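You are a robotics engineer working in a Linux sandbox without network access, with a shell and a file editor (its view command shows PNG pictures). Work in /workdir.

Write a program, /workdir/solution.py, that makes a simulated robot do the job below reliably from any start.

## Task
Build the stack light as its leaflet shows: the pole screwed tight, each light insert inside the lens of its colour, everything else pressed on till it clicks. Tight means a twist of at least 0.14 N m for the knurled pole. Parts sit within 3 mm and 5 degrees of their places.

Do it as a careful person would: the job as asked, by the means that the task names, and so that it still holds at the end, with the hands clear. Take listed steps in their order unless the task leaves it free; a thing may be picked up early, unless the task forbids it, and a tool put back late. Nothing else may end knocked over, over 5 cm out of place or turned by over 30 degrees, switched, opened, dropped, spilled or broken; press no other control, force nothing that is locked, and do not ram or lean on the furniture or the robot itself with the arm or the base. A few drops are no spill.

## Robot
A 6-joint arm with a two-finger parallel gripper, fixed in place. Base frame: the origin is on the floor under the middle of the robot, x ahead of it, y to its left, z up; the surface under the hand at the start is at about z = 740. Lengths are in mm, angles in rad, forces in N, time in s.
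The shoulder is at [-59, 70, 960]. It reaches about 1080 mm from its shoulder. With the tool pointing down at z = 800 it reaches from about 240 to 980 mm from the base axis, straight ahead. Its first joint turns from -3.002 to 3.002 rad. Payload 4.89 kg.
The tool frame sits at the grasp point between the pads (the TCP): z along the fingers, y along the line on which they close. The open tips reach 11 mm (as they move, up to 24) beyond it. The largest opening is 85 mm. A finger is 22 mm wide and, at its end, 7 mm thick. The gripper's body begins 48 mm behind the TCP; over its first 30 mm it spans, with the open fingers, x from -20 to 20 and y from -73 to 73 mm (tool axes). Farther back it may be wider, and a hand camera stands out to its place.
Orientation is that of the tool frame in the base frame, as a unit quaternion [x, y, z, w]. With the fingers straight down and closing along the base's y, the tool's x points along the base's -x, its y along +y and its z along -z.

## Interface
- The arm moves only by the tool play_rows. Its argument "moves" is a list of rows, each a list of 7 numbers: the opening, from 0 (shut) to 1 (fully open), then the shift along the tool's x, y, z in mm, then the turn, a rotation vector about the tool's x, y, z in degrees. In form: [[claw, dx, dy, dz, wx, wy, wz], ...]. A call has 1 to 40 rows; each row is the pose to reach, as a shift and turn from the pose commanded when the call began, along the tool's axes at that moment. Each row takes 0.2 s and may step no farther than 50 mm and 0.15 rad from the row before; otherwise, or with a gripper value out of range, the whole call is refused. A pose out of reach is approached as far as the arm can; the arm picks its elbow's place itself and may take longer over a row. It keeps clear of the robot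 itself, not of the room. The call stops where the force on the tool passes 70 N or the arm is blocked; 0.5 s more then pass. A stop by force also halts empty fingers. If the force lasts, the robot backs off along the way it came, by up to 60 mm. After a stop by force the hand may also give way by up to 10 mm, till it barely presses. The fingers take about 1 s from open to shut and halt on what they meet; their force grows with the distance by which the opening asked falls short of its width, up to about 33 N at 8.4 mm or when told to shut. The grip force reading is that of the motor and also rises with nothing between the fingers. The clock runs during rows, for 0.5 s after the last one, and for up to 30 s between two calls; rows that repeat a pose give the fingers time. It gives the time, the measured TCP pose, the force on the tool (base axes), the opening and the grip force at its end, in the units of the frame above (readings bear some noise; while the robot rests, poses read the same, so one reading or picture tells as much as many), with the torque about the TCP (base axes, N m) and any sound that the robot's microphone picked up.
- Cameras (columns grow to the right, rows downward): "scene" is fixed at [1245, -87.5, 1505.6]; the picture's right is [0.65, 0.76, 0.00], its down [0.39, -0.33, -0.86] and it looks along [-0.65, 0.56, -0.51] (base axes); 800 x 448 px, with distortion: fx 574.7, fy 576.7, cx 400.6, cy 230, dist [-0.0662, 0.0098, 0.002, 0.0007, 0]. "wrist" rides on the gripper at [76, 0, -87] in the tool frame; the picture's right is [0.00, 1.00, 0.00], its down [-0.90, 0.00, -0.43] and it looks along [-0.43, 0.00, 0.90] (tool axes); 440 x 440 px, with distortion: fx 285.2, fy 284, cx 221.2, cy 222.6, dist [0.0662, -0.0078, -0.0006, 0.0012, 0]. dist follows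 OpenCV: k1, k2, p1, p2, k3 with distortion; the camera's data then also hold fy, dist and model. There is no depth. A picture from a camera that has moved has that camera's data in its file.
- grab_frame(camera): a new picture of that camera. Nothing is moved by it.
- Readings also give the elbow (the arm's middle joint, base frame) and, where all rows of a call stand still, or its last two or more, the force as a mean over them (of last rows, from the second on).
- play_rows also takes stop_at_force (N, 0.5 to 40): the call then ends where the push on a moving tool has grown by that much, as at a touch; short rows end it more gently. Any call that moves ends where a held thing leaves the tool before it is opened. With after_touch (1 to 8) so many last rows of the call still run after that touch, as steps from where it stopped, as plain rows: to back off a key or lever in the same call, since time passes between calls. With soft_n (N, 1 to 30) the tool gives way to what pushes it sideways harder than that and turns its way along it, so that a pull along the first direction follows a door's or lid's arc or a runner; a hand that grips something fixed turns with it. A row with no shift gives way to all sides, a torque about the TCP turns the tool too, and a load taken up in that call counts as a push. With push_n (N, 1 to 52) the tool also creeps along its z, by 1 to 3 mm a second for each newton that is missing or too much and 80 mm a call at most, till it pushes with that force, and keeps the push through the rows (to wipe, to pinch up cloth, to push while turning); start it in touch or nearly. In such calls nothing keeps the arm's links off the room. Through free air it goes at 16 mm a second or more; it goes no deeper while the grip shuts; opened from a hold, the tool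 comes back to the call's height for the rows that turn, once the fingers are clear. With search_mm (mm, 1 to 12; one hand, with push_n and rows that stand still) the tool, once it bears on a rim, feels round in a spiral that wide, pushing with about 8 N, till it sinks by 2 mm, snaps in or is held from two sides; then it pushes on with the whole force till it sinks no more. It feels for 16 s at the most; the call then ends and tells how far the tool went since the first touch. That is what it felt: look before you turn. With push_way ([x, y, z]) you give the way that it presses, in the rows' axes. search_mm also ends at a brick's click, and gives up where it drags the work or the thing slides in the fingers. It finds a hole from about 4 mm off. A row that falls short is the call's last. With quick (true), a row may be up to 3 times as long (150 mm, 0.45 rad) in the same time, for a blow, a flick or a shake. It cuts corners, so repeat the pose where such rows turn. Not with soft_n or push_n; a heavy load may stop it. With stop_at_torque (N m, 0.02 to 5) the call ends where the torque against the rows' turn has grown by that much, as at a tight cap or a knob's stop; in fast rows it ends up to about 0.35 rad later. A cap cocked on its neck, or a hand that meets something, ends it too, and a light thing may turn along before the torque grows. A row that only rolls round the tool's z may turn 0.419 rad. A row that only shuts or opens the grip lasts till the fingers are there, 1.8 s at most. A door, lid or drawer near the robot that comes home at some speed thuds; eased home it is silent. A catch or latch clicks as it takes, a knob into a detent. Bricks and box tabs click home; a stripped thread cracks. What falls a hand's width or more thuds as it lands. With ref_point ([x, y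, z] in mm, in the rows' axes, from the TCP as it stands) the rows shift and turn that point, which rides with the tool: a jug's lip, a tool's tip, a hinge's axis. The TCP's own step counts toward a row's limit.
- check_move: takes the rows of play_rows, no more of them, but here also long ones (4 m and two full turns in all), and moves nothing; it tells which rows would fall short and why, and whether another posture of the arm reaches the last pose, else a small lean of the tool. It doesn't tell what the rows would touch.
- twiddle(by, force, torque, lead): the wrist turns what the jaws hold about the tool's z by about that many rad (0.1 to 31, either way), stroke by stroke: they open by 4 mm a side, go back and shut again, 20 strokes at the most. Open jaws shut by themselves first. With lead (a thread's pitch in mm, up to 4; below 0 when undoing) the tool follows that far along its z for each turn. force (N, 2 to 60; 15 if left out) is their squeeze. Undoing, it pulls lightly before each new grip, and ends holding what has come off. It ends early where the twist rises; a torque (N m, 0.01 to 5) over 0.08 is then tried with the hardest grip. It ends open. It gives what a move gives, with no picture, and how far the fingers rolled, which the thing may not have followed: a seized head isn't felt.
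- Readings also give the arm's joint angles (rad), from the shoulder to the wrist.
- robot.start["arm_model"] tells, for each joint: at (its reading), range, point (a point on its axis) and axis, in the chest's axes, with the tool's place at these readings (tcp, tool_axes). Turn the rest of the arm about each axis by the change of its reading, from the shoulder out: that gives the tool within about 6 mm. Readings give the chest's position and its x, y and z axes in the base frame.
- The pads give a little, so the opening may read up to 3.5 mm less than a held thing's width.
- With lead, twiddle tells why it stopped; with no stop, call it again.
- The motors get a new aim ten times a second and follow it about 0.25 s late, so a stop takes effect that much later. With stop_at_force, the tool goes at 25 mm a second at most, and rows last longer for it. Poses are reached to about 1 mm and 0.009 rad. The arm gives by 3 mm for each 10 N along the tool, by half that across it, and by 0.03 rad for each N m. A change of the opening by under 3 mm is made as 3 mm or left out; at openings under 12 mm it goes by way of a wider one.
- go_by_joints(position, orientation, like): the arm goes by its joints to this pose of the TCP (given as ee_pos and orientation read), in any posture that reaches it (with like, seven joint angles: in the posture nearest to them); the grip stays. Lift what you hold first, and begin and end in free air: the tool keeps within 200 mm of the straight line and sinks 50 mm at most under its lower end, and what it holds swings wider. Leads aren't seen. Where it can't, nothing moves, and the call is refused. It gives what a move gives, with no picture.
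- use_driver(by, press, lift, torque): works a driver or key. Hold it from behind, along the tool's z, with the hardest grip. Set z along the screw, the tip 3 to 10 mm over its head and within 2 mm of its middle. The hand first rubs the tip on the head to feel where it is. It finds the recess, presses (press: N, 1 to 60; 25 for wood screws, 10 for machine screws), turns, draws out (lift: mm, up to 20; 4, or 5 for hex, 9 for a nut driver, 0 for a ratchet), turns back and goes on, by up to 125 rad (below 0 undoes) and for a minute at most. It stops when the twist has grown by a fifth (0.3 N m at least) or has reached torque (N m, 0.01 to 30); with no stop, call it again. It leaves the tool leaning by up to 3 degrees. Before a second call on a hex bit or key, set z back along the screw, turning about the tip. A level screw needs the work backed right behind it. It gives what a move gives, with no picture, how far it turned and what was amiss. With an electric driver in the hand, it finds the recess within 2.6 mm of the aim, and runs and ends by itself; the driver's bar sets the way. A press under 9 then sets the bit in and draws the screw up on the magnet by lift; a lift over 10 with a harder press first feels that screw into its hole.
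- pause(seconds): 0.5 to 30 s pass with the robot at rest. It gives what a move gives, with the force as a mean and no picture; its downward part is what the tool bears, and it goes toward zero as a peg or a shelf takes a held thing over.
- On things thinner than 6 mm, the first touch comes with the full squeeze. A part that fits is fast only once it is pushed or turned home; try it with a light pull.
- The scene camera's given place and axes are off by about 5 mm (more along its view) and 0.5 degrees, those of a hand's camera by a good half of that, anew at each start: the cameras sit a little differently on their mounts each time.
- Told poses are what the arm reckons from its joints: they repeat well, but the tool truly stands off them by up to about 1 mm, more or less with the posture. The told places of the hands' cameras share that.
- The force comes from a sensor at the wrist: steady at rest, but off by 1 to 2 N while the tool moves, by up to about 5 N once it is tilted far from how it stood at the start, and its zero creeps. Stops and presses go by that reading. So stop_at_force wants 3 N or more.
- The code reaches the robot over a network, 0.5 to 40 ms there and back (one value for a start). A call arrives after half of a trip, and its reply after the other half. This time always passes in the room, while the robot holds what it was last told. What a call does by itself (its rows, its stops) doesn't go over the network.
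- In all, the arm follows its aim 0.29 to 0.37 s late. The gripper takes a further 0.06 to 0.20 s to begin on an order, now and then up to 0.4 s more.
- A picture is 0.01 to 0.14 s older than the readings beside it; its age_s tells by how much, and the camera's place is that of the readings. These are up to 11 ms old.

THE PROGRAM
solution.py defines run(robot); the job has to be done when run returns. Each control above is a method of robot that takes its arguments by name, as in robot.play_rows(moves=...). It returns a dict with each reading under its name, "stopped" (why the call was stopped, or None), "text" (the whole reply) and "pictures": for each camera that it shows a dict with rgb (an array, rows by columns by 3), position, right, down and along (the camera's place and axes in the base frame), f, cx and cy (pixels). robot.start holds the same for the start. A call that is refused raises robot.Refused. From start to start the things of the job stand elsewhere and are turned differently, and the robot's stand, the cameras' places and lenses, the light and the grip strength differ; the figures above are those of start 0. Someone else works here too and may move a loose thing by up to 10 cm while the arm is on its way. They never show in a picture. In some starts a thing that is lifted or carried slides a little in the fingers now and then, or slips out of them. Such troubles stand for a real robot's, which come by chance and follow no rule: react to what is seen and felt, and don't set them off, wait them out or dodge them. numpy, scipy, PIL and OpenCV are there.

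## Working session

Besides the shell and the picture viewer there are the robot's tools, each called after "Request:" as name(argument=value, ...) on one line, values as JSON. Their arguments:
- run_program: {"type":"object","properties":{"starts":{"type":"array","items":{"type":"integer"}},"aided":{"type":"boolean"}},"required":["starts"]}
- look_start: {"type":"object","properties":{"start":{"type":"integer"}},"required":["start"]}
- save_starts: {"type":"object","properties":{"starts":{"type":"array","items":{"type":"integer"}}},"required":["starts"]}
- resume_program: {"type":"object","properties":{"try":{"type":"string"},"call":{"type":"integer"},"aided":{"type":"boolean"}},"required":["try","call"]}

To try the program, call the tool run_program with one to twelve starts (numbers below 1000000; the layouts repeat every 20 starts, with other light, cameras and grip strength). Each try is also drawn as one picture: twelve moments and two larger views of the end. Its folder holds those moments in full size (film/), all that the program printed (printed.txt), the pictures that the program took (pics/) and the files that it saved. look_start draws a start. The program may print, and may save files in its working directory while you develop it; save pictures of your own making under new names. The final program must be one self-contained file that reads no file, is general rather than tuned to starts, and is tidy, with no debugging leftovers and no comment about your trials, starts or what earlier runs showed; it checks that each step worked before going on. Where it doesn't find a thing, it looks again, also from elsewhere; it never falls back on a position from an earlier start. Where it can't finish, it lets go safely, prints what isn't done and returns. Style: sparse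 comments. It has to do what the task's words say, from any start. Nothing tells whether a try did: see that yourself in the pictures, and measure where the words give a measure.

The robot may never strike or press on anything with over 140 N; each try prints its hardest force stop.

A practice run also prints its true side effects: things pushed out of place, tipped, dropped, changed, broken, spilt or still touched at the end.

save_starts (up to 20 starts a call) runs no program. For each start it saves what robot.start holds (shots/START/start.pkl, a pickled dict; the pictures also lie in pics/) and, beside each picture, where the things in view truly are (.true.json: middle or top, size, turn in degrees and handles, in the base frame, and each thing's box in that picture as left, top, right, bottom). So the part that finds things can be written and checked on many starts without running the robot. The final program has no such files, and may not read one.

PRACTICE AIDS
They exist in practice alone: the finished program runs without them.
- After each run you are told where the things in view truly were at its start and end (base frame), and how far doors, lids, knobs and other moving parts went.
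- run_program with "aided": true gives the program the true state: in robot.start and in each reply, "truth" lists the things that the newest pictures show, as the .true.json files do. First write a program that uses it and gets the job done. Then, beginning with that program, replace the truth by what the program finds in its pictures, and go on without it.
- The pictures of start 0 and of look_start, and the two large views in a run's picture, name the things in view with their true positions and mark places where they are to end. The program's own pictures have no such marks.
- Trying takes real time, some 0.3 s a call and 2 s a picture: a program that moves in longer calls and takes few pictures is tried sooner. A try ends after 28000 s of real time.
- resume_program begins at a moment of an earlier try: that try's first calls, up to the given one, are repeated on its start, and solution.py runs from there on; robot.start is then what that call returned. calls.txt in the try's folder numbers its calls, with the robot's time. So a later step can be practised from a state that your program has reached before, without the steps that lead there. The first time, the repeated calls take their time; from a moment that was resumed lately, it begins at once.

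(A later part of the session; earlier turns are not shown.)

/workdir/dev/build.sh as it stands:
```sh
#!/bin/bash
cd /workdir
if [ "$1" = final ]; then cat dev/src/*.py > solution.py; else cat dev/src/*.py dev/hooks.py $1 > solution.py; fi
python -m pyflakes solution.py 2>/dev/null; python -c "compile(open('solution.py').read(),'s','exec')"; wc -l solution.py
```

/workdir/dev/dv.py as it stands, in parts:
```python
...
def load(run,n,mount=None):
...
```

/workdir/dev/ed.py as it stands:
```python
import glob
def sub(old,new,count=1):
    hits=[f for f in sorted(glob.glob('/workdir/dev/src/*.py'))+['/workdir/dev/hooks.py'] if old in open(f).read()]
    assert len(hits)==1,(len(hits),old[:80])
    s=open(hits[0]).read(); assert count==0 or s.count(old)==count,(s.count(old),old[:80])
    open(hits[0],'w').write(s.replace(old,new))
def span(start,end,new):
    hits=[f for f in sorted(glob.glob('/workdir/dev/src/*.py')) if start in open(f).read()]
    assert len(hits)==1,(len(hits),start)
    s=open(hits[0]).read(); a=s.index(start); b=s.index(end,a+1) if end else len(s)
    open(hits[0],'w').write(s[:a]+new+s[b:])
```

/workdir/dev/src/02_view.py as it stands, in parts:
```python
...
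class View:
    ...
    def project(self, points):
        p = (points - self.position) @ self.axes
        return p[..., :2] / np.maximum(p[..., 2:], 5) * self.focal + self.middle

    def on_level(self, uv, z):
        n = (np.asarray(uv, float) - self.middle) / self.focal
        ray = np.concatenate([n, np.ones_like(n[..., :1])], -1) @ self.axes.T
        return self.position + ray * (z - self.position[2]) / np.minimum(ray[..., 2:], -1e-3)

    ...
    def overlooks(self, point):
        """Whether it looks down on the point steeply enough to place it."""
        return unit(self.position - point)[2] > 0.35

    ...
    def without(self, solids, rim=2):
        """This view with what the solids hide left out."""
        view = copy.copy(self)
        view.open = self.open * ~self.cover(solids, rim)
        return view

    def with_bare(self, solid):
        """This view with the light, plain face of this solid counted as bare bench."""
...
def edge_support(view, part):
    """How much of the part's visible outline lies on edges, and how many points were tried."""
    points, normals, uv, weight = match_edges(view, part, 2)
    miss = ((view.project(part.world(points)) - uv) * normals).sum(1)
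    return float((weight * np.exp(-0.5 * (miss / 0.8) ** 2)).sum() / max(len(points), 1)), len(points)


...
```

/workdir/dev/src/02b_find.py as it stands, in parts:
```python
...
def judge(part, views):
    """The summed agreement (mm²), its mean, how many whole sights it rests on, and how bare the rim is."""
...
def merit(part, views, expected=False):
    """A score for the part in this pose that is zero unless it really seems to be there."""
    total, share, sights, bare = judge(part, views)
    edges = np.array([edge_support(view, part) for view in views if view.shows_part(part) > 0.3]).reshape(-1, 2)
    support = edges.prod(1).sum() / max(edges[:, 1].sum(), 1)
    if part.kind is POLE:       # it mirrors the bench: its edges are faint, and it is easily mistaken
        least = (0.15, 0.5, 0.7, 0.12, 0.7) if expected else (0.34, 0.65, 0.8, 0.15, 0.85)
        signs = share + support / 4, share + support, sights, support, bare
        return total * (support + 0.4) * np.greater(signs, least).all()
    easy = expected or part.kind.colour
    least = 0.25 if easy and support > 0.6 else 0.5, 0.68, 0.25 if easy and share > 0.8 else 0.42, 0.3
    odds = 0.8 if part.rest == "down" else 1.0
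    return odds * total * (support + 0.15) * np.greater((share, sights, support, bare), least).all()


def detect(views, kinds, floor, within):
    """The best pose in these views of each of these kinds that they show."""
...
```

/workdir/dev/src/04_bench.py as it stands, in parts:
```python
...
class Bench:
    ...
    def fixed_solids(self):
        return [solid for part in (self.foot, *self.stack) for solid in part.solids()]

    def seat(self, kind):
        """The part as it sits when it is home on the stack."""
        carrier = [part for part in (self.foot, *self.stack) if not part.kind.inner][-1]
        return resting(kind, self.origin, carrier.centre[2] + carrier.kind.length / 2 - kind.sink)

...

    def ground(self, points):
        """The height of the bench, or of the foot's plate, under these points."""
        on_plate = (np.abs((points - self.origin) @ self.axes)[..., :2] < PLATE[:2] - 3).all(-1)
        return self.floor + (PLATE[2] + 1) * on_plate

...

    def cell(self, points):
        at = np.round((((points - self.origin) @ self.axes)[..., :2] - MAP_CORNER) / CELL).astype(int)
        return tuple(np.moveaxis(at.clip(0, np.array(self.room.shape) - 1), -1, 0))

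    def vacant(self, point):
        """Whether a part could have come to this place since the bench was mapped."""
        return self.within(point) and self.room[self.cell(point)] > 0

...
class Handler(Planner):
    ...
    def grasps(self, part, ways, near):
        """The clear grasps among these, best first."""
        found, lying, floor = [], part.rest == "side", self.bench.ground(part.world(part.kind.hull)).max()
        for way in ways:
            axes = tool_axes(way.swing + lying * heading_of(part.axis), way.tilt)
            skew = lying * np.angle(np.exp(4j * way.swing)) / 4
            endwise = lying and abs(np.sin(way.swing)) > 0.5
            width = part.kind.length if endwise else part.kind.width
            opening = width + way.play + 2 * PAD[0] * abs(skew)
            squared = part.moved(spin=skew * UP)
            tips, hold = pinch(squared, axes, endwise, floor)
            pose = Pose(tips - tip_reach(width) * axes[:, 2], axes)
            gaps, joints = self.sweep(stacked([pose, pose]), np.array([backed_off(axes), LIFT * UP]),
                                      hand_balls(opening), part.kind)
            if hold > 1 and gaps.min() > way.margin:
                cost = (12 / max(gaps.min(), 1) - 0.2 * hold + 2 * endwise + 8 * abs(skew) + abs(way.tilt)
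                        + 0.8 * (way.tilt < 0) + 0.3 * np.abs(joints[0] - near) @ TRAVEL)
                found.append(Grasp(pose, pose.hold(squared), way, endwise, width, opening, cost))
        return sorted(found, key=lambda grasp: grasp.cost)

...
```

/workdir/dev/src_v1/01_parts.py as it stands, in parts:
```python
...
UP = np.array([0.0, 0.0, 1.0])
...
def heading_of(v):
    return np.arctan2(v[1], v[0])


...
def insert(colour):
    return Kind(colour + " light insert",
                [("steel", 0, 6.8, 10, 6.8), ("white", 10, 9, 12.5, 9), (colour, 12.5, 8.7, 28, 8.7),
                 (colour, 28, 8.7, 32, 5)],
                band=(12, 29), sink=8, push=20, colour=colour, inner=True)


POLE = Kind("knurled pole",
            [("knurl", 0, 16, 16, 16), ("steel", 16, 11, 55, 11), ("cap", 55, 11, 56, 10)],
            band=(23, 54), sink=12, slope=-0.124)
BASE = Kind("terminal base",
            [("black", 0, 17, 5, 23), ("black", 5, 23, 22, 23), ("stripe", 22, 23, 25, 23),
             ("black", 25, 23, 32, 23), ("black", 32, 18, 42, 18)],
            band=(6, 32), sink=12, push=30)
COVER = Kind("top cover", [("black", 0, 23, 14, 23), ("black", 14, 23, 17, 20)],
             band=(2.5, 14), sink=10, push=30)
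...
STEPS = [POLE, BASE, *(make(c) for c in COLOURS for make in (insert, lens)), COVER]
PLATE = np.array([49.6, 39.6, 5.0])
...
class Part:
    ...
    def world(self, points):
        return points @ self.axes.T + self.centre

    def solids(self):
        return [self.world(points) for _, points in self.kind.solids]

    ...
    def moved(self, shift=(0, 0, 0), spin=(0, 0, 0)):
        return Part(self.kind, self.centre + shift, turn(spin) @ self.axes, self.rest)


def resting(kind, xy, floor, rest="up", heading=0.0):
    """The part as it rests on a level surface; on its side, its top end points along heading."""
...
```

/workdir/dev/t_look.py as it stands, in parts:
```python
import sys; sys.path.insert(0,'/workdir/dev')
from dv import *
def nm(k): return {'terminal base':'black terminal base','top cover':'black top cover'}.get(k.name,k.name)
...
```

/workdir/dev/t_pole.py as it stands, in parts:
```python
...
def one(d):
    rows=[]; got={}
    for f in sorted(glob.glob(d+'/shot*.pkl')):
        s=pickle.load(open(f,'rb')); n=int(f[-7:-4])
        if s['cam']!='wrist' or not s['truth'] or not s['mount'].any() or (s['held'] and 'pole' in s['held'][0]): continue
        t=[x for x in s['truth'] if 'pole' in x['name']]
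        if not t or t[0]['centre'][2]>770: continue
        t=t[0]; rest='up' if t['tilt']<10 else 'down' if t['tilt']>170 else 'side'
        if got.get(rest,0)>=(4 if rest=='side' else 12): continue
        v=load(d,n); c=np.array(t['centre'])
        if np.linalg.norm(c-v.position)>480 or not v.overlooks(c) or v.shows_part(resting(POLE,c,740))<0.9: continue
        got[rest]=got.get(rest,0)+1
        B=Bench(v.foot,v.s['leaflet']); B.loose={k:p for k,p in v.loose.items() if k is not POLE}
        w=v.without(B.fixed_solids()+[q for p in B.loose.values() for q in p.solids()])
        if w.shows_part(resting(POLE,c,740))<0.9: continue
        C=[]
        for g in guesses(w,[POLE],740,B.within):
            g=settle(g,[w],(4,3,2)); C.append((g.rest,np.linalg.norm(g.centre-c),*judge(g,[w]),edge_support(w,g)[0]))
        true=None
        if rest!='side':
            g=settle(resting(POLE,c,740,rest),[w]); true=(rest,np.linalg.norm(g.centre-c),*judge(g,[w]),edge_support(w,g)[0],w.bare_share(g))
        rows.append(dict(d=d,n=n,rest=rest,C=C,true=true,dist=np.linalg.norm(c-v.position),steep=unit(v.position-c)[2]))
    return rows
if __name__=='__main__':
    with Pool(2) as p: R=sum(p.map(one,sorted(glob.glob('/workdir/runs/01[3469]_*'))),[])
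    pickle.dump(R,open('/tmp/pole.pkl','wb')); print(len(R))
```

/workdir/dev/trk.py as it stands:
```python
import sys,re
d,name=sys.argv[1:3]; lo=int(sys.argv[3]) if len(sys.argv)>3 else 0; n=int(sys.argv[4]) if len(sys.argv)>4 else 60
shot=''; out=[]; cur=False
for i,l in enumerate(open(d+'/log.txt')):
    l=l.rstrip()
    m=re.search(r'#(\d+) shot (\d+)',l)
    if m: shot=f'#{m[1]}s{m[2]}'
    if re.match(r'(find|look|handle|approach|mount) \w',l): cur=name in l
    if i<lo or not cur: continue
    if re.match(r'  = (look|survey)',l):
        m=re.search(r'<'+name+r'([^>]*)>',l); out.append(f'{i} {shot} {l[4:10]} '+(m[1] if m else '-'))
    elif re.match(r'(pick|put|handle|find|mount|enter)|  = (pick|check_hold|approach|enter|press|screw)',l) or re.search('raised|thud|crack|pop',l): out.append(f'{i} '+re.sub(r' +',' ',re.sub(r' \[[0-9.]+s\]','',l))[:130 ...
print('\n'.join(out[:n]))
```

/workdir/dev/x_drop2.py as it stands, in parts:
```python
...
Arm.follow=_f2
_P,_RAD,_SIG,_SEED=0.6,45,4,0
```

```bash
cd /workdir && cat > /tmp/e1.py <<'EOF'
import sys; sys.path.insert(0,'dev')
from ed import *
span('''    def ground(self, points):''','''    def cell''','''    def props(self, part):
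        """By how much the foot's plate holds the part's two ends off the bench."""
        ends = part.centre + np.outer([-1, 1], part.axis) * (part.kind.length / 2 - 4)
        return (PLATE[2] + 1) * (np.abs((ends - self.origin) @ self.axes)[:, :2] < PLATE[:2]).all(1)

    def propped(self, part, view):
        """The part that this view shows, raised and tipped as far as it rests on the foot's plate."""
        flat = resting(part.kind, part.centre, self.floor, part.rest, heading_of(part.axis))

        def raised(lift):
            return replace(flat, centre=view.on_level(view.project(part.centre), flat.centre[2] + lift))

        lower, upper = self.props(raised(PLATE[2] / 2))
        tip = np.cross(flat.axis, UP) * (upper - lower) / part.kind.length
        return raised((lower + upper) / 2).moved(spin=tip)

''')
sub('''self.bench.ground(part.world(part.kind.hull)).max()''','''self.bench.floor + self.bench.props(part).max()''')
EOF
python /tmp/e1.py; python dev/t_look.py | cut -c1-90
cat > dev/t_false.py <<'EOF'
import sys; sys.path.insert(0,'/workdir/dev')
from t_look import *
from multiprocessing import Pool
def one(d):
    out=[]; n=len(glob.glob(d+'/shot*.pkl')); B,H,_=world(d,15); cnt=0
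    for k in list(range(9,min(n,34))):
        v=load(d,k)
        if v.s['cam']!='wrist' or not v.s['mount'].any() or v.held or not v.s['truth']: continue
        if not v.loose: v.loose=dict(load(d,15).loose)
        T={x['name']:np.array(x['centre']) for x in v.s['truth']}
        B.stack=[]
        for kind in STEPS[:v.s['stack']]: B.stack.append(B.seat(kind))
        w=v.with_bare(B.foot.solids()[0]); parts=[]
        for kind,p in v.loose.items():
            t=T.get(nm(kind))
            parts.append(replace(p,centre=t) if t is not None else p)
        w=w.without(B.fixed_solids()[1:]+[s for p in parts for s in p.solids()],3); cnt+=1
        for kind in (POLE,BASE,COVER,STEPS[2],STEPS[4],STEPS[6]):
            p=detect([w],[kind],B.floor,lambda p:B.vacant(p) and v.overlooks(p)).get(kind)
            if p: out.append(f'  {k} {kind.name} {p.rest} {((p.centre-B.origin)@B.axes).round()} {np.round(judge(p,[w]),2)} {edge_support(w,p)[0]:.2f}')
    return f'{d} {cnt}\n'+'\n'.join(out)
with Pool(2) as P:
    for o in P.imap(one,sorted(glob.glob(sys.argv[1]))): print(o.strip(),flush=True)
EOF
OMP_NUM_THREADS=1 timeout 560 python dev/t_false.py '/workdir/runs/022_*'
```

```text
63 49 ([291.0, 609.0, 762.0], 0) up err [0.19 0.53 0.  ] tilt 0 plan (Way(swing=np.float64
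63 50 ([291.0, 609.0, 762.0], 0) up err [-0.27  0.8   0.  ] tilt 0 plan (Way(swing=np.floa
63 51 ([291.0, 609.0, 762.0], 0) up err [0.59 1.24 0.  ] tilt 0 plan (Way(swing=np.float64
63 64 ([291.0, 609.0, 762.0], 0) up err [0.43 0.4  0.  ] tilt 0 plan (Way(swing=np.float64
63 65 ([291.0, 609.0, 762.0], 0) side err [-4.48 -0.44 -7.  ] tilt 90 plan None
63 66 ([291.0, 609.0, 762.0], 0) up err [-0.08  0.25  0.  ] tilt 0 plan (Way(swing=np.floa
64 17 ([317.0, 678.0, 757.0], 89) side err [1.05 0.95 0.39] tilt 91 plan (Way(swing=np.flo
64 18 ([317.0, 678.0, 757.0], 89) side err [ 2.36 -1.73  0.39] tilt 91 plan (Way(swing=np.
64 19 ([317.0, 678.0, 757.0], 89) side err [0.91 2.01 0.39] tilt 91 plan (Way(swing=np.flo
64 20 ([326.0, 685.0, 757.0], 88) side err [0.02 0.28 0.39] tilt 91 plan (Way(swing=np.flo
64 21 ([326.0, 685.0, 757.0], 88) side err [ 1.76 -2.63  0.39] tilt 91 plan (Way(swing=np.
65 23 ([549.0, 711.0, 768.0], 0) up err [-1.57  0.22 -0.  ] tilt 0 plan (Way(swing=np.floa
65 24 ([549.0, 711.0, 768.0], 0) up err [-1.02  0.05 -0.  ] tilt 0 plan (Way(swing=np.floa
65 51 ([408.0, 610.0, 774.0], 0) -
65 52 ([408.0, 610.0, 774.0], 0) up err [-1.44 -1.28 -0.  ] tilt 0 plan (Way(swing=np.floa
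65 53 ([408.0, 610.0, 774.0], 0) up err [-1.29 -2.23 -0.  ] tilt 0 plan (Way(swing=np.floa
65 54 ([408.0, 610.0, 774.0], 0) up err [-0.93 -2.16 -0.  ] tilt 0 plan (Way(swing=np.floa
65 55 ([408.0, 610.0, 774.0], 0) up err [-1.66 -1.13 -0.  ] tilt 0 plan (Way(swing=np.floa
65 56 ([408.0, 610.0, 774.0], 0) up err [-1.   -2.48 -0.  ] tilt 0 plan (Way(swing=np.floa
65 57 ([408.0, 610.0, 774.0], 0) up err [-3.33 -0.59 -0.  ] tilt 0 plan (Way(swing=np.floa
66 69 ([200.0, 605.0, 766.0], 180) -
66 70 ([200.0, 605.0, 766.0], 180) down err [-0.36 -0.21  0.  ] tilt 180 plan (Way(swing=n
/workdir/runs/022_start50 16
  10 knurled pole up [-353.  -30.   28.] [596.03   0.48   1.     1.  ] 0.28
/workdir/runs/022_start51 15
  24 green light insert side [-257.  241.    9.] [340.99   0.81   0.69   0.42] 0.26
  24 orange light insert side [-257.  241.    9.] [340.99   0.81   0.69   0.42] 0.26
  24 red light insert side [-257.  241.    9.] [340.99   0.81   0.69   0.42] 0.26
/workdir/runs/022_start52 15
  11 knurled pole up [32. 26. 28.] [554.15   0.59   0.87   0.91] 0.22
  32 knurled pole down [-358.  -34.   28.] [512.32   0.51   0.85   1.  ] 0.21
/workdir/runs/022_start53 15
  9 top cover down [-377.  311.    9.] [1054.06    0.92    0.7     0.71] 0.57
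  11 knurled pole up [32. 25. 28.] [537.4    0.61   0.85   0.91] 0.22
/workdir/runs/022_start54 18
  17 knurled pole up [-120. -120.   28.] [919.51   0.81   1.     1.  ] 0.53
  31 orange light insert side [  99. -185.    9.] [759.18   1.32   1.     0.97] 0.73
  33 orange light insert side [  64. -145.    9.] [737.14   1.25   1.     0.96] 0.67
/workdir/runs/022_start55 15
  9 top cover down [-357.  308.    8.] [1252.16    0.92    0.82    0.65] 0.49
/workdir/runs/022_start56 17
  11 knurled pole up [33. 24. 28.] [579.41   0.65   0.85   0.9 ] 0.15
  29 terminal base up [167. -45.  21.] [1163.29    0.57    1.      0.74] 0.51
  29 top cover up [167. -37.   9.] [1466.03    0.8     1.      0.66] 0.55
/workdir/runs/022_start57 17
  23 green light insert side [-139.  -51.    9.] [708.09   1.21   1.     1.  ] 0.72
  29 terminal base up [133.  50.  21.] [1286.58    0.6     1.      0.73] 0.50
  29 top cover up [143.  51.   8.] [1630.04    0.87    1.      0.69] 0.56
/workdir/runs/022_start58 15
  11 knurled pole up [32. 20. 28.] [613.25   0.77   0.84   0.87] 0.18
/workdir/runs/022_start59 15
  9 top cover down [-155.  318.    8.] [1054.77    0.88    0.73    0.5 ] 0.53
  13 top cover down [344. 312.   8.] [1095.37    0.93    0.71    0.73] 0.51
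  22 knurled pole up [-360.  -26.   28.] [523.02   0.56   1.     1.  ] 0.20
/workdir/runs/022_start60 16
/workdir/runs/022_start61 16
  19 knurled pole up [  79. -180.   28.] [917.71   0.81   1.     1.  ] 0.55
```

```bash
cd /workdir && sed -i "s#'/workdir/runs/01\[3469\]_\*'#sys.argv[1]#" dev/t_pole.py && OMP_NUM_THREADS=1 timeout 560 python dev/t_pole.py '/workdir/runs/02[0-3]_*' && python - <<'EOF'
import pickle,numpy as np
np.set_printoptions(suppress=True,precision=2,linewidth=200)
R=pickle.load(open('/tmp/pole.pkl','rb'))
T=np.array([r['true'][1:] for r in R if r['true']]); T=T[T[:,0]<4]
print(len(T),'standing: share',np.percentile(T[:,2],[0,2,5,10,25,50]),'support',np.percentile(T[:,5],[0,2,5,10,25,50]))
print(T[np.argsort(T[:,5])[:12]][:,[0,2,3,4,5]])
S=np.array([max((c[1:] for c in r['C'] if c[0]=='side' and c[1]<5),key=lambda c:c[1]*(c[5]+.4),default=[0]*6) for r in R if r['rest']=='side'])
print(len(S),'lying: share',np.percentile(S[:,2],[0,2,5,10,25,50]),'support',np.percentile(S[:,5],[0,2,5,10,25,50]))
EOF
```

```text
173
61 standing: share [0.19 0.3  0.43 0.57 0.59 0.65] support [0.31 0.34 0.37 0.39 0.43 0.48]
[[1.27 0.67 1.   1.   0.31]
 [1.66 0.58 1.   1.   0.33]
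 [1.33 0.58 1.   1.   0.36]
 [0.45 0.61 1.   1.   0.37]
 [0.91 0.57 1.   1.   0.37]
 [0.05 0.59 1.   1.   0.38]
 [1.18 0.61 1.   1.   0.39]
 [0.72 0.66 1.   1.   0.4 ]
 [0.09 0.69 1.   1.   0.4 ]
 [0.76 0.57 1.   1.   0.4 ]
 [0.8  0.72 1.   1.   0.41]
 [0.66 0.59 1.   1.   0.41]]
112 lying: share [0.   0.   0.   0.44 0.61 0.69] support [0.   0.   0.   0.27 0.39 0.49]
```

```bash
cd /workdir && cat > /tmp/e1.py <<'EOF'
import sys; sys.path.insert(0,'dev')
from ed import *
sub('''        least = (0.15, 0.5, 0.7, 0.12, 0.7) if expected else (0.34, 0.65, 0.8, 0.15, 0.85)
''','''        faintest = 0.15 if part.rest == "side" else 0.3
        least = (0.15, 0.5, 0.7, 0.12, 0.7) if expected else (0.34, 0.65, 0.8, faintest, 0.85)
''')
sub("self.room[self.cell(point)] > 0","self.room[self.cell(point)] > 6")
EOF
python /tmp/e1.py; sed -i 's/_P,_RAD,_SIG,_SEED=0.6,45,4,0/_P,_RAD,_SIG,_SEED=0.6,45,4,0/' dev/x_drop2.py; dev/build.sh dev/x_drop2.py
```

```text
1777 solution.py
```

Request:
run_program(starts=[63,64,65,66,68,70,71,72], aided=true)

```text
start 63: the program ran to its end; ended at 1325 s after 649 calls; force stops 0; side effects: none; picture: runs/024_start63/film.png
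truly, at the start (base frame, mm): knurled pole middle [491.0, 674.0, 754.0], turned -134.0 degrees; black terminal base middle [272.0, 715.0, 761.0], turned 154.0 degrees; green light insert middle [421.0, 694.0, 749.0], turned 92.0 degrees; green lens middle [607.0, 536.0, 766.0], turned 62.0 degrees; orange light insert middle [443.0, 471.0, 749.0], turned -150.0 degrees; orange lens middle [443.0, 593.0, 766.0], turned 16.0 degrees; red light insert middle [570.0, 748.0, 749.0], turned -29.0 degrees; red lens middle [137.0, 561.0, 766.0], turned -2.0 degrees; black top cover middle [36.0, 743.0, 748.0], turned -168.0 degrees
truly, at the end (base frame, mm): knurled pole middle [320.0, 575.0, 788.0], turned 68.0 degrees; black terminal base middle [320.0, 575.0, 825.0], turned 23.0 degrees; green lens middle [320.0, 575.0, 862.0], turned -51.0 degrees; orange lens middle [320.0, 575.0, 904.0], turned 29.0 degrees; red lens middle [320.0, 575.0, 947.0], turned -25.0 degrees; black top cover middle [320.0, 575.0, 971.0], turned 161.0 degrees
Trying again: the knurled pole slipped out of the fingers.
DROP terminal base [ -2.  -7. 138.]
Trying again: the terminal base slipped out of the fingers.
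DROP green light insert [-12.  27. 187.]
Trying again: the green light insert slipped out of the fingers.
DROP green lens [ 35.   0. 201.]
Trying again: the green lens slipped out of the fingers.
DROP orange lens [  1.   5. 239.]
Trying again: the orange lens slipped out of the fingers.
DROP red light insert [  1.  -1. 260.]
Trying again: the red light insert slipped out of the fingers.
DROP red lens [ -4.   7. 290.]
Trying again: the red lens slipped out of the fingers.
!! 585 {'heard': 'pop'}
Trying again: the red lens did not go in.
calls 649 shots 79 time 1324.9 cpu 65

start 64: the program ran to its end; ended at 1254 s after 646 calls; force stops 0; side effects: none; picture: runs/024_start64/film.png
truly, at the start (base frame, mm): knurled pole middle [279.0, 589.0, 754.0], turned 36.0 degrees; black terminal base middle [-50.0, 803.0, 761.0], turned -139.0 degrees; green light insert middle [374.0, 822.0, 749.0], turned -68.0 degrees; green lens middle [524.0, 528.0, 766.0], turned 31.0 degrees; orange light insert middle [155.0, 823.0, 749.0], turned -17.0 degrees; orange lens middle [283.0, 854.0, 766.0], turned -131.0 degrees; red light insert middle [177.0, 892.0, 749.0], turned -59.0 degrees; red lens middle [475.0, 662.0, 766.0], turned 15.0 degrees; black top cover middle [40.0, 811.0, 748.0], turned 44.0 degrees
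truly, at the end (base frame, mm): knurled pole middle [270.0, 725.0, 788.0], turned 92.0 degrees; black terminal base middle [270.0, 725.0, 825.0], turned -171.0 degrees; green lens middle [270.0, 725.0, 862.0], turned 74.0 degrees; orange lens middle [270.0, 725.0, 904.0], turned -130.0 degrees; red lens middle [270.0, 725.0, 946.0], turned 30.0 degrees; black top cover middle [270.0, 725.0, 971.0], turned 78.0 degrees
DROP terminal base [-33.  16. 154.]
Trying again: the terminal base slipped out of the fingers.
DROP green light insert [  3. -33. 191.]
Trying again: the green light insert slipped out of the fingers.
DROP green lens [ 16.  -2. 216.]
Trying again: the green lens slipped out of the fingers.
DROP red light insert [-42. -20. 270.]
Trying again: the red light insert slipped out of the fingers.
DROP top cover [-26.  21. 302.]
Trying again: the top cover slipped out of the fingers.
calls 646 shots 85 time 1253.9 cpu 71

start 65: the program ran to its end; ended at 1411 s after 738 calls; force stops 0; side effects: light cover on the floor; picture: runs/024_start65/film.png
truly, at the start (base frame, mm): knurled pole middle [674.0, 701.0, 754.0], turned 87.0 degrees; black terminal base middle [370.0, 689.0, 761.0], turned -59.0 degrees; green light insert middle [302.0, 547.0, 749.0], turned -131.0 degrees; green lens middle [515.0, 532.0, 766.0], turned 118.0 degrees; orange light insert middle [436.0, 614.0, 749.0], turned 57.0 degrees; orange lens middle [238.0, 595.0, 766.0], turned 103.0 degrees; red light insert middle [80.0, 740.0, 749.0], turned -12.0 degrees; red lens middle [342.0, 477.0, 766.0], turned -16.0 degrees; black top cover middle [190.0, 695.0, 748.0], turned 170.0 degrees; black thumb nut middle [12.0, 545.0, 747.0], turned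 -90.0 degrees; red suction cup middle [-40.0, 625.0, 755.0], turned -90.0 degrees; brass cup holder middle [-50.0, 570.0, 763.0], turned -90.0 degrees; brass cup holder middle [-50.0, 515.0, 763.0], turned -90.0 degrees; red suction cup middle [-105.0, 625.0, 755.0], turned -90.0 degrees; brass cup holder middle [-110.0, 570.0, 763.0], turned -90.0 degrees; brass cup holder middle [-110.0, 515.0, 763.0], turned -90.0 degrees
truly, at the end (base frame, mm): knurled pole middle [370.0, 575.0, 788.0], turned 164.0 degrees; black terminal base middle [370.0, 575.0, 825.0], turned -67.0 degrees; green lens middle [370.0, 575.0, 862.0], turned -174.0 degrees; orange lens middle [370.0, 575.0, 904.0], turned 88.0 degrees; red lens middle [370.0, 575.0, 947.0], turned -16.0 degrees
DROP terminal base [  7.  38. 146.]
Trying again: the terminal base slipped out of the fingers.
Trying again: the terminal base slipped out of the fingers.
DROP green light insert [-41. -11. 188.]
Trying again: the green light insert slipped out of the fingers.
DROP green lens [ 38.  -8. 203.]
Trying again: the green lens slipped out of the fingers.
DROP red light insert [-19.   0. 264.]
Trying again: the red light insert slipped out of the fingers.
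Trying again: the red light insert slipped out of the fingers.
DROP top cover [-22.  30. 303.]
Trying again: the top cover slipped out of the fingers.
Trying again: the top cover did not click home.
Stopped: the top cover was not found. Not fitted: top cover.
calls 738 shots 100 time 1411.3 cpu 78

start 66: the program ran to its end; ended at 1679 s after 858 calls; force stops 0; side effects: none; picture: runs/024_start66/film.png
truly, at the start (base frame, mm): knurled pole middle [580.0, 718.0, 754.0], turned 162.0 degrees; black terminal base middle [230.0, 537.0, 761.0], turned -106.0 degrees; green light insert middle [222.0, 731.0, 749.0], turned -24.0 degrees; green lens middle [434.0, 760.0, 766.0], turned -16.0 degrees; orange light insert middle [606.0, 617.0, 749.0], turned 149.0 degrees; orange lens middle [173.0, 619.0, 766.0], turned -45.0 degrees; red light insert middle [297.0, 529.0, 749.0], turned 103.0 degrees; red lens middle [465.0, 630.0, 766.0], turned 180.0 degrees; black top cover middle [92.0, 653.0, 748.0], turned -132.0 degrees
truly, at the end (base frame, mm): knurled pole middle [320.0, 625.0, 788.0], turned 158.0 degrees; black terminal base middle [320.0, 625.0, 825.0], turned -106.0 degrees; green lens middle [320.0, 625.0, 862.0], turned 154.0 degrees; orange lens middle [320.0, 625.0, 904.0], turned -15.0 degrees; red lens middle [320.0, 625.0, 946.0], turned 108.0 degrees; black top cover middle [320.0, 625.0, 971.0], turned -147.0 degrees
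DROP knurled pole [ 11.  -6. 160.]
Trying again: the knurled pole slipped out of the fingers.
Trying again: the knurled pole slipped out of the fingers.
DROP green light insert [-30.  27. 187.]
Trying again: the green light insert slipped out of the fingers.
Trying again: the green light insert slipped out of the fingers.
DROP green lens [ -0.   2. 197.]
Trying again: the green lens slipped out of the fingers.
Trying again: the green lens slipped out of the fingers.
Trying again: the orange light insert slipped out of the fingers.
DROP orange light insert [  4.  -7. 221.]
Trying again: the orange light insert slipped out of the fingers.
DROP orange lens [-30.  -6. 252.]
Trying again: the orange lens slipped out of the fingers.
Trying again: the orange lens slipped out of the fingers.
Trying again: the red lens slipped out of the fingers.
DROP red lens [ 46.  -5. 290.]
Trying again: the red lens slipped out of the fingers.
Trying again: the red lens slipped out of the fingers.
calls 858 shots 106 time 1678.7 cpu 101

start 68: the program ran to its end; ended at 1536 s after 803 calls; force stops 0; side effects: none; picture: runs/024_start68/film.png
truly, at the start (base frame, mm): knurled pole middle [455.0, 552.0, 754.0], turned -30.0 degrees; black terminal base middle [40.0, 787.0, 761.0], turned -111.0 degrees; green light insert middle [359.0, 544.0, 749.0], turned -175.0 degrees; green lens middle [533.0, 800.0, 766.0], turned -86.0 degrees; orange light insert middle [363.0, 788.0, 749.0], turned -57.0 degrees; orange lens middle [461.0, 764.0, 766.0], turned 137.0 degrees; red light insert middle [263.0, 712.0, 749.0], turned 89.0 degrees; red lens middle [287.0, 823.0, 766.0], turned 60.0 degrees; black top cover middle [180.0, 742.0, 748.0], turned -144.0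 degrees
truly, at the end (base frame, mm): knurled pole middle [370.0, 675.0, 788.0], turned 139.0 degrees; black terminal base middle [370.0, 675.0, 825.0], turned -164.0 degrees; green lens middle [370.0, 675.0, 862.0], turned -127.0 degrees; orange lens middle [370.0, 675.0, 904.0], turned 126.0 degrees; red lens middle [370.0, 675.0, 946.0], turned 54.0 degrees; black top cover middle [370.0, 675.0, 971.0], turned 145.0 degrees
DROP knurled pole [ 26. -19. 123.]
Trying again: the knurled pole slipped out of the fingers.
DROP terminal base [  6.   6. 160.]
Trying again: the terminal base slipped out of the fingers.
Trying again: the terminal base slipped out of the fingers.
Trying again: the terminal base slipped out of the fingers.
Trying again: the terminal base slipped out of the fingers.
DROP green lens [  7.  -3. 197.]
Trying again: the green lens slipped out of the fingers.
Trying again: the orange light insert slipped out of the fingers.
Trying again: the orange light insert slipped out of the fingers.
Trying again: the orange light insert slipped out of the fingers.
DROP orange lens [ -1.   1. 239.]
Trying again: the orange lens slipped out of the fingers.
DROP red light insert [ -5.   1. 261.]
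Trying again: the red light insert slipped out of the fingers.
DROP red lens [  9.   9. 290.]
Trying again: the red lens slipped out of the fingers.
!! 701 {'heard': 'pop'}
DROP top cover [-28.  19. 303.]
Trying again: the top cover slipped out of the fingers.
Trying again: the top cover slipped out of the fingers.
calls 803 shots 96 time 1535.5 cpu 91

start 70: the program ran to its end; ended at 2033 s after 1085 calls; force stops 0; side effects: none; picture: runs/024_start70/film.png
truly, at the start (base frame, mm): knurled pole middle [456.0, 578.0, 754.0], turned 164.0 degrees; black terminal base middle [209.0, 664.0, 761.0], turned 145.0 degrees; green light insert middle [197.0, 775.0, 749.0], turned 170.0 degrees; green lens middle [262.0, 754.0, 766.0], turned 68.0 degrees; orange light insert middle [406.0, 497.0, 749.0], turned 143.0 degrees; orange lens middle [436.0, 824.0, 766.0], turned 174.0 degrees; red light insert middle [494.0, 749.0, 749.0], turned 5.0 degrees; red lens middle [448.0, 692.0, 766.0], turned 151.0 degrees; black top cover middle [64.0, 709.0, 748.0], turned 164.0 degrees
truly, at the end (base frame, mm): knurled pole middle [320.0, 675.0, 788.0], turned -152.0 degrees; black terminal base middle [320.0, 675.0, 825.0], turned 48.0 degrees; green lens middle [320.0, 675.0, 862.0], turned 57.0 degrees; orange lens middle [320.0, 675.0, 904.0], turned 174.0 degrees; red lens middle [320.0, 675.0, 947.0], turned 151.0 degrees; black top cover middle [320.0, 675.0, 971.0], turned -158.0 degrees
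DROP knurled pole [ 40. -10. 123.]
Trying again: the knurled pole slipped out of the fingers.
DROP terminal base [ -3.   5. 138.]
Trying again: the terminal base slipped out of the fingers.
Trying again: there is no way to take the red light insert.
Trying again: there is no way to take the red light insert.
Trying again: there is no way to take the red light insert.
Trying again: there is no way to take the red light insert.
Trying again: there is no way to take the red light insert.
Trying again: there is no way to take the red light insert.
Trying again: there is no way to take the red light insert.
Trying again: there is no way to take the red light insert.
DROP green lens [ -3.   6. 199.]
Trying again: the green lens slipped out of the fingers.
Trying again: there is no way to take the red light insert.
Trying again: there is no way to take the red light insert.
Trying again: there is no way to take the red light insert.
Trying again: there is no way to take the red light insert.
DROP orange light insert [ 10.  -6. 223.]
Trying again: the orange light insert slipped out of the fingers.
Trying again: there is no way to take the red light insert.
Trying again: there is no way to take the red light insert.
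Trying again: there is no way to take the red light insert.
Trying again: there is no way to take the red light insert.
DROP red light insert [ 35.  11. 268.]
Trying again: the red light insert slipped out of the fingers.
DROP top cover [-12.   1. 293.]
Trying again: the top cover slipped out of the fingers.
calls 1085 shots 187 time 2032.7 cpu 142

start 71: the program ran to its end; ended at 1093 s after 588 calls; force stops 0; side effects: none; picture: runs/024_start71/film.png
truly, at the start (base frame, mm): knurled pole middle [722.0, -628.0, 754.0], turned -77.0 degrees; black terminal base middle [563.0, -114.0, 761.0], turned 165.0 degrees; green light insert middle [359.0, -71.0, 749.0], turned 19.0 degrees; green lens middle [559.0, -416.0, 766.0], turned -131.0 degrees; orange light insert middle [675.0, -338.0, 749.0], turned -60.0 degrees; orange lens middle [708.0, -133.0, 766.0], turned 17.0 degrees; red light insert middle [649.0, -164.0, 749.0], turned -82.0 degrees; red lens middle [659.0, -540.0, 766.0], turned 60.0 degrees; black top cover middle [605.0, -37.0, 748.0], turned 18.0 degrees; red suction cup middle [625.0, 90.0, 755.0], turned 180.0 degrees; brass cup holder middle [570.0, 100.0, 763.0], turned 180.0 degrees; red suction cup middle [625.0, 155.0, 755.0], turned 180.0 degrees; brass cup holder middle [570.0, 160.0, 763.0], turned 180.0 degrees; brass cup holder middle [515.0, 100.0, 763.0], turned 180.0 degrees; red suction cup middle [685.0, 190.0, 755.0], turned 180.0 degrees; brass cup holder middle [515.0, 160.0, 763.0], turned 180.0 degrees
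truly, at the end (base frame, mm): knurled pole middle [575.0, -320.0, 788.0], turned -113.0 degrees; black terminal base middle [575.0, -320.0, 825.0], turned 150.0 degrees; green lens middle [575.0, -320.0, 862.0], turned -67.0 degrees; orange light insert middle [753.0, -338.0, 749.0], turned 2.0 degrees; orange lens middle [708.0, -133.0, 766.0], turned 17.0 degrees; red light insert middle [649.0, -164.0, 749.0], turned -82.0 degrees; red lens middle [659.0, -540.0, 766.0], turned 60.0 degrees; black top cover middle [605.0, -37.0, 748.0], turned 18.0 degrees; stack light leaflet middle [857.0, -283.0, 873.0], turned -88.0 degrees
DROP green light insert [-10.  -4. 181.]
Trying again: the green light insert slipped out of the fingers.
Trying again: the green light insert slipped out of the fingers.
DROP green lens [ -6.   4. 197.]
Trying again: the green lens slipped out of the fingers.
DROP orange light insert [ -2.  -3. 218.]
Trying again: the orange light insert slipped out of the fingers.
Trying again: there is no way to take the orange light insert.
Trying again: the orange light insert could not be approached.
Trying again: the orange light insert could not be approached.
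Trying again: there is no way to take the orange light insert.
Trying again: there is no way to take the orange light insert.
Trying again: the orange light insert could not be approached.
Trying again: there is no way to take the orange light insert.
Trying again: the orange light insert could not be approached.
Trying again: there is no way to take the orange light insert.
Stopped: the orange light insert could not be fitted. Not fitted: orange light insert, orange lens, red light insert, red lens, top cover.
calls 588 shots 110 time 1092.7 cpu 145

start 72: the program ran to its end; ended at 1699 s after 875 calls; force stops 0; side effects: none; picture: runs/024_start72/film.png
truly, at the start (base frame, mm): knurled pole middle [380.0, 538.0, 754.0], turned 16.0 degrees; black terminal base middle [388.0, 694.0, 761.0], turned 157.0 degrees; green light insert middle [217.0, 884.0, 749.0], turned 140.0 degrees; green lens middle [605.0, 633.0, 766.0], turned -91.0 degrees; orange light insert middle [592.0, 550.0, 749.0], turned -146.0 degrees; orange lens middle [212.0, 673.0, 766.0], turned 110.0 degrees; red light insert middle [345.0, 619.0, 749.0], turned -111.0 degrees; red lens middle [587.0, 725.0, 766.0], turned -91.0 degrees; black top cover middle [303.0, 500.0, 748.0], turned -100.0 degrees
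truly, at the end (base frame, mm): knurled pole middle [470.0, 675.0, 788.0], turned 101.0 degrees; black terminal base middle [470.0, 675.0, 825.0], turned 159.0 degrees; green lens middle [470.0, 675.0, 862.0], turned -79.0 degrees; orange lens middle [470.0, 675.0, 904.0], turned 95.0 degrees; red lens middle [470.0, 675.0, 946.0], turned 87.0 degrees; black top cover middle [470.0, 675.0, 971.0], turned 37.0 degrees
Trying again: the knurled pole slipped out of the fingers.
DROP knurled pole [ -6. -38. 129.]
Trying again: the knurled pole slipped out of the fingers.
DROP terminal base [  1.   1. 138.]
Trying again: the terminal base slipped out of the fingers.
DROP green light insert [ -6.   6. 215.]
Trying again: the green light insert slipped out of the fingers.
DROP green lens [ -3.   0. 196.]
Trying again: the green lens slipped out of the fingers.
Trying again: there is no clear way.
Trying again: there is no clear way.
DROP red light insert [-38.  -5. 270.]
Trying again: the red light insert slipped out of the fingers.
DROP red lens [ 33.   2. 286.]
Trying again: the red lens slipped out of the fingers.
Trying again: the red lens slipped out of the fingers.
DROP top cover [ -4.  -9. 294.]
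Trying again: the top cover slipped out of the fingers.
Trying again: the top cover slipped out of the fingers.
Trying again: the top cover slipped out of the fingers.
Trying again: the top cover slipped out of the fingers.
Trying again: the top cover slipped out of the fingers.
Trying again: the top cover slipped out of the fingers.
calls 875 shots 100 time 1698.6 cpu 101
```

```bash
cd /workdir && t(){ n=$(grep -n "DROP $2" runs/024_start$1/log.txt | cut -d: -f1); echo "== $1"; python dev/trk.py runs/024_start$1 "$2" $n $3 | grep -v "handle\|approach raised" | cut -c1-125; }; t 72 "top cover" 100; t 65 "top cover" 40
```

```text
== 72
1202  #666 rows1 t 1288.5 p [ 466.3 666.8 1033.7] F [-1.4 0.4 -0.1] M [-0.06, -0.16, -0.01] w 54.9 0.0 {'heard': 'thud'}
1205  mount raised Setback('the top cover slipped out of the fingers')
1217 find top cover
1222 #677s76 look   -
1229 #683s77 look <  down [574.8 627.1 748.5] h0 err [1.8 0.1 3.5] tilt 180
1235 #687s78 look <  down [575.6 625.8 748.5] h0 err [ 2.6 -1.2  3.5] tilt 180
1236  = approach (G(P[579.3 623.6 766.5] h-210 t-0.57 w46 c1.1), P[547.5 530.3 767.3] h-15 t1.00, side) 
1237 pick G(P[579.3 623.6 766.5] h-210 t-0.57 w46 c1.1)
1243  = pick [ 6.2 0. 17.9] upright 147.4 err [ 1.8 -1. -0. ] tilt 179
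1244 put P[547.5 530.3 767.3] h-15 t1.00 side
1249  = check_hold V [ 3.9 -0. 19.4] upright 147.4 err [ 0. 0.3 -1. ] tilt 90
1251 #695s79 look   -
1268 #705s80 look <  side [530.2 534.6 763. ] h165 err [ 1.2 -0.4  0. ] tilt 90
1269  = approach (G(P[511.8 539.6 769.4] h-195 t0.85 w46 c0.8), P[504. 536.6 767.6] h-15 t-0.72, up) 
1270 pick G(P[511.8 539.6 769.4] h-195 t0.85 w46 c0.8)
1277  pick raised Setback('the top cover slipped out of the fingers')
1281 find top cover
1286 #714s81 look <  down [471.4 554.2 748.5] h0 err [1.4 0.2 3.5] tilt 180
1292 #718s82 look <  down [472.  552.8 748.5] h0 err [ 2.  -1.2  3.5] tilt 180
1293  = approach (G(P[475.7 550.6 766.5] h-210 t-0.57 w46 c1.1), P[485.7 526.1 767.3] h-30 t1.00, side) 
1294 pick G(P[475.7 550.6 766.5] h-210 t-0.57 w46 c1.1)
1301  pick raised Setback('the top cover slipped out of the fingers')
1305 find top cover
1309 #726s83 look <  down [490.3 543.7 748.5] h0 err [ 1.3 -0.3  3.5] tilt 180
1318 #733s84 look <  down [488.3 544.2 748.5] h0 err [-0.7  0.2  3.5] tilt 180
1319  = approach (G(P[479.6 546.5 764.7] h-195 t0.85 w46 c0.6), P[454. 535.1 772. ] h0 t-0.72, side) 
1320 pick G(P[479.6 546.5 764.7] h-195 t0.85 w46 c0.6)
1326  = pick [-6.4 0. 17.3] upright -131.2 err [-0.7 -0.1 -0.6] tilt 175
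1327 put P[454. 535.1 772. ] h0 t-0.72 side
1332  put raised Setback('the top cover slipped out of the fingers')
1336 find top cover
1340 #744s85 look <  down [477.2 557.8 748.5] h0 err [-0.8 -0.2  3.5] tilt 180
1346 #748s86 look <  down [479.1 557.4 748.5] h0 err [ 1.1 -0.6  3.5] tilt 180
1347  = approach (G(P[485.5 551. 764.7] h-45 t0.85 w46 c0.6), P[504.1 527. 772. ] h-210 t-0.72, side) 
1348 pick G(P[485.5 551. 764.7] h-45 t0.85 w46 c0.6)
1354  = pick [-6.6 0. 17.2] upright -131.3 err [ 0.2 0.1 -2. ] tilt 174
1355 put P[504.1 527. 772. ] h-210 t-0.72 side
1359  put raised Setback('the top cover slipped out of the fingers')
1363 find top cover
1367 #758s87 look <  down [460.  556.4 748.5] h0 err [ 1.  -0.6  3.5] tilt 180
1373 #762s88 look <  down [460.9 555.4 748.5] h0 err [ 1.9 -1.6  3.5] tilt 180
1374  = approach (G(P[464.6 553.2 766.5] h-210 t-0.57 w46 c1.1), P[482.9 522.3 767.3] h-45 t1.00, side) 
1375 pick G(P[464.6 553.2 766.5] h-210 t-0.57 w46 c1.1)
1381  = pick [ 6.1 0. 17.4] upright 147.0 err [ 2.1 -1.4 -1.7] tilt 178
1382 put P[482.9 522.3 767.3] h-45 t1.00 side
1387  = check_hold V [-0.4 0. 21.5] upright 147.0 err [-0.9 1.1 -4.9] tilt 88
1389 #770s89 look   -
1405 #779s90 look <  down [446.8 559.4 748.5] h0 err [-2.2  3.4  3.5] tilt 180
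1411 #784s91 look <  down [450.2 555.2 748.5] h0 err [ 1.2 -0.8  3.5] tilt 180
1412  = approach (G(P[456.6 548.8 764.7] h-45 t0.85 w46 c0.6), P[461.6 523.7 772. ] h-225 t-0.72, side) 
1413 pick G(P[456.6 548.8 764.7] h-45 t0.85 w46 c0.6)
1419  = pick [-6.8 0. 18. ] upright -131.4 err [ 1.1 -0.8 0.2] tilt 178
1420 put P[461.6 523.7 772. ] h-225 t-0.72 side
1425  = check_hold V [-6.8 0. 18. ] upright -131.4 err [-0.3 0.4 0.8] tilt 91
1427 #792s92 look   -
1444 #802s93 look <  side [447.5 531.9 763. ] h139 err [ 0.5 -0.1  0. ] tilt 90
1445  = approach (G(P[435.1 542.9 774.5] h-41 t-0.57 w46 c1.4), P[440.2 540.9 765.1] h-210 t1.00, up) 
1446 pick G(P[435.1 542.9 774.5] h-41 t-0.57 w46 c1.4)
1452  = pick [-7.7 0. 17.9] upright 57.5 err [ 0.6 0.5 -0. ] tilt 90
1453 put P[440.2 540.9 765.1] h-210 t1.00 up
1459  put raised Setback('the top cover slipped out of the fingers')
1463 find top cover
1467 #814s94 look <  down [497.1 524.2 748.5] h0 err [ 1.1 -0.8  3.5] tilt 180
1474 #819s95 look <  down [495.9 525.6 748.5] h0 err [-0.1  0.6  3.5] tilt 180
1475  = approach (G(P[488.1 530.2 764.7] h-210 t0.85 w46 c0.6), P[474.5 539.2 772. ] h-15 t-0.72, side) 
1476 pick G(P[488.1 530.2 764.7] h-210 t0.85 w46 c0.6)
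1482  = pick [-7. 0. 18.] upright -131.3 err [-0.3 0.6 0.4] tilt 178
1483 put P[474.5 539.2 772. ] h-15 t-0.72 side
1489  = check_hold V [-7. 0. 18.] upright -131.3 err [ 0.4 -0.3 0.6] tilt 92
1491 #828s96 look   -
1508 #838s97 look <  side [489.2 532.9 763. ] h-17 err [ 0.2 -0.1  0. ] tilt 90
1509  = approach (G(P[507.5 527.2 769.4] h-17 t0.85 w46 c0.8), P[516.3 533.3 767.6] h-195 t-0.72, up) 
1510 pick G(P[507.5 527.2 769.4] h-17 t0.85 w46 c0.8)
1516  = pick [ 7.8 0. 18.4] upright -41.2 err [0.3 0.2 0.1] tilt 91
1517 put P[516.3 533.3 767.6] h-195 t-0.72 up
1522  = check_hold V [ 7.8 0. 18.4] upright -41.2 err [ 0.1 -0.1 0.6] tilt 1
1524 #846s98 look   -
1539 #854s99 look <  up [511.4 534.9 748.5] h0 err [ 1.4 -0.1  0.5] tilt 0
1540  = approach (G(P[511.4 534.9 764.5] h-180 t0.00 w46 c-0.3), None, None) 
1541 pick G(P[511.4 534.9 764.5] h-180 t0.00 w46 c-0.3)
1547  = pick [ 0.3 0. 16.6] upright 0.1 err [ 0.7 0.1 -0.2] tilt 0
1548 mount top cover
1553  = check_hold V [ 0.3 0. 16.6] upright 0.1 err [1.2 0.5 0. ] tilt 0
== 65
1029  #573 rows1 t 1123.2 p [ 348.1 604. 1043.1] F [-1. -0.9 0.4] M [0.09, -0.15, -0.01] w 54.4 0.0 {'heard': 'thud'}
1032  mount raised Setback('the top cover slipped out of the fingers')
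1044 find top cover
1049 #584s70 look <  up [311.4 632.  748.5] h0 err [-0.6 -1.  -0.5] tilt 170
1056 #589s71 look <  up [310.  632.6 748.5] h0 err [-2.  -0.4 -0.5] tilt 170
1057  = approach (G(P[306.4 633.6 767. ] h-195 t0.57 w46 c1.0), P[226. 653.9 767. ] h-180 t0.57, up) 
1058 pick G(P[306.4 633.6 767. ] h-195 t0.57 w46 c1.0)
1064  = pick [-6.9 0. 17.4] upright 32.4 err [-1.3 -0.7 -0.4] tilt 169
1065 put P[226. 653.9 767. ] h-180 t0.57 up
1069  = check_hold V [-6.9 0. 17.4] upright 32.4 err [-1.5 -0.8 -0.9] tilt 170
1071 #596s72 look   -
1086 #604s73 look <  down [232.2 653.1 748.5] h0 err [ 0.2 -0.9  0.5] tilt 180
1091 #608s74 look <  down [231.8 653.1 748.5] h0 err [-0.2 -0.9  0.5] tilt 180
1092  = approach (G(P[222.8 653.1 764.7] h-180 t0.85 w46 c0.6), P[195.6 542. 772. ] h-30 t-0.72, side) 
1093 pick G(P[222.8 653.1 764.7] h-180 t0.85 w46 c0.6)
1099  = pick [-5.7 0. 17.2] upright -131.1 err [-0.1 -0.5 0.3] tilt 180
1100 put P[195.6 542. 772. ] h-30 t-0.72 side
1106  = check_hold V [-5.7 0. 17.2] upright -131.1 err [-0.6 0. 0.1] tilt 90
1108 #617s75 look   -
1125 #627s76 look <  side [209.9 533.8 763. ] h-29 err [-0.1 -0.2 -0. ] tilt 90
1126  = approach (G(P[226.6 524.5 769.4] h-29 t0.85 w46 c1.0), P[215.2 530.7 767.6] h-210 t-0.72, up) 
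1127 pick G(P[226.6 524.5 769.4] h-29 t0.85 w46 c1.0)
1133  = pick [ 7.7 0. 18.3] upright -41.4 err [ 0.5 -0.7 0.1] tilt 90
1134 put P[215.2 530.7 767.6] h-210 t-0.72 up
1139  = check_hold V [ 7.7 0. 18.3] upright -41.4 err [ 0.9 -0.9 0.4] tilt 0
1141 #635s77 look   -
1156 #643s78 look <  up [209.9 534.1 748.5] h0 err [-0.1 -0.9  0.5] tilt 0
1157  = approach (G(P[209.9 534.1 764.5] h-180 t0.00 w46 c-0.3), None, None) 
1158 pick G(P[209.9 534.1 764.5] h-180 t0.00 w46 c-0.3)
1164  = pick [ 0.2 0. 16.1] upright 0.2 err [-0.2 -1. 0.4] tilt 0
1165 mount top cover
1170  = check_hold V [ 0.2 0.1 37.1] upright 0.2 err [-12.1 3. -15.4] tilt 2
1172 enter top cover P[ 369.3 574.1 1007.6] h-195 t0.00
1177  = enter True 
1178  #655 rows1 t 1287.3 p [ 368.9 574.3 1003.5] F [-0.9 -0.2 -0.2] M [0.01, -0.1, 0.0] w 60.5 0.0 {'heard': 'thud'}
```

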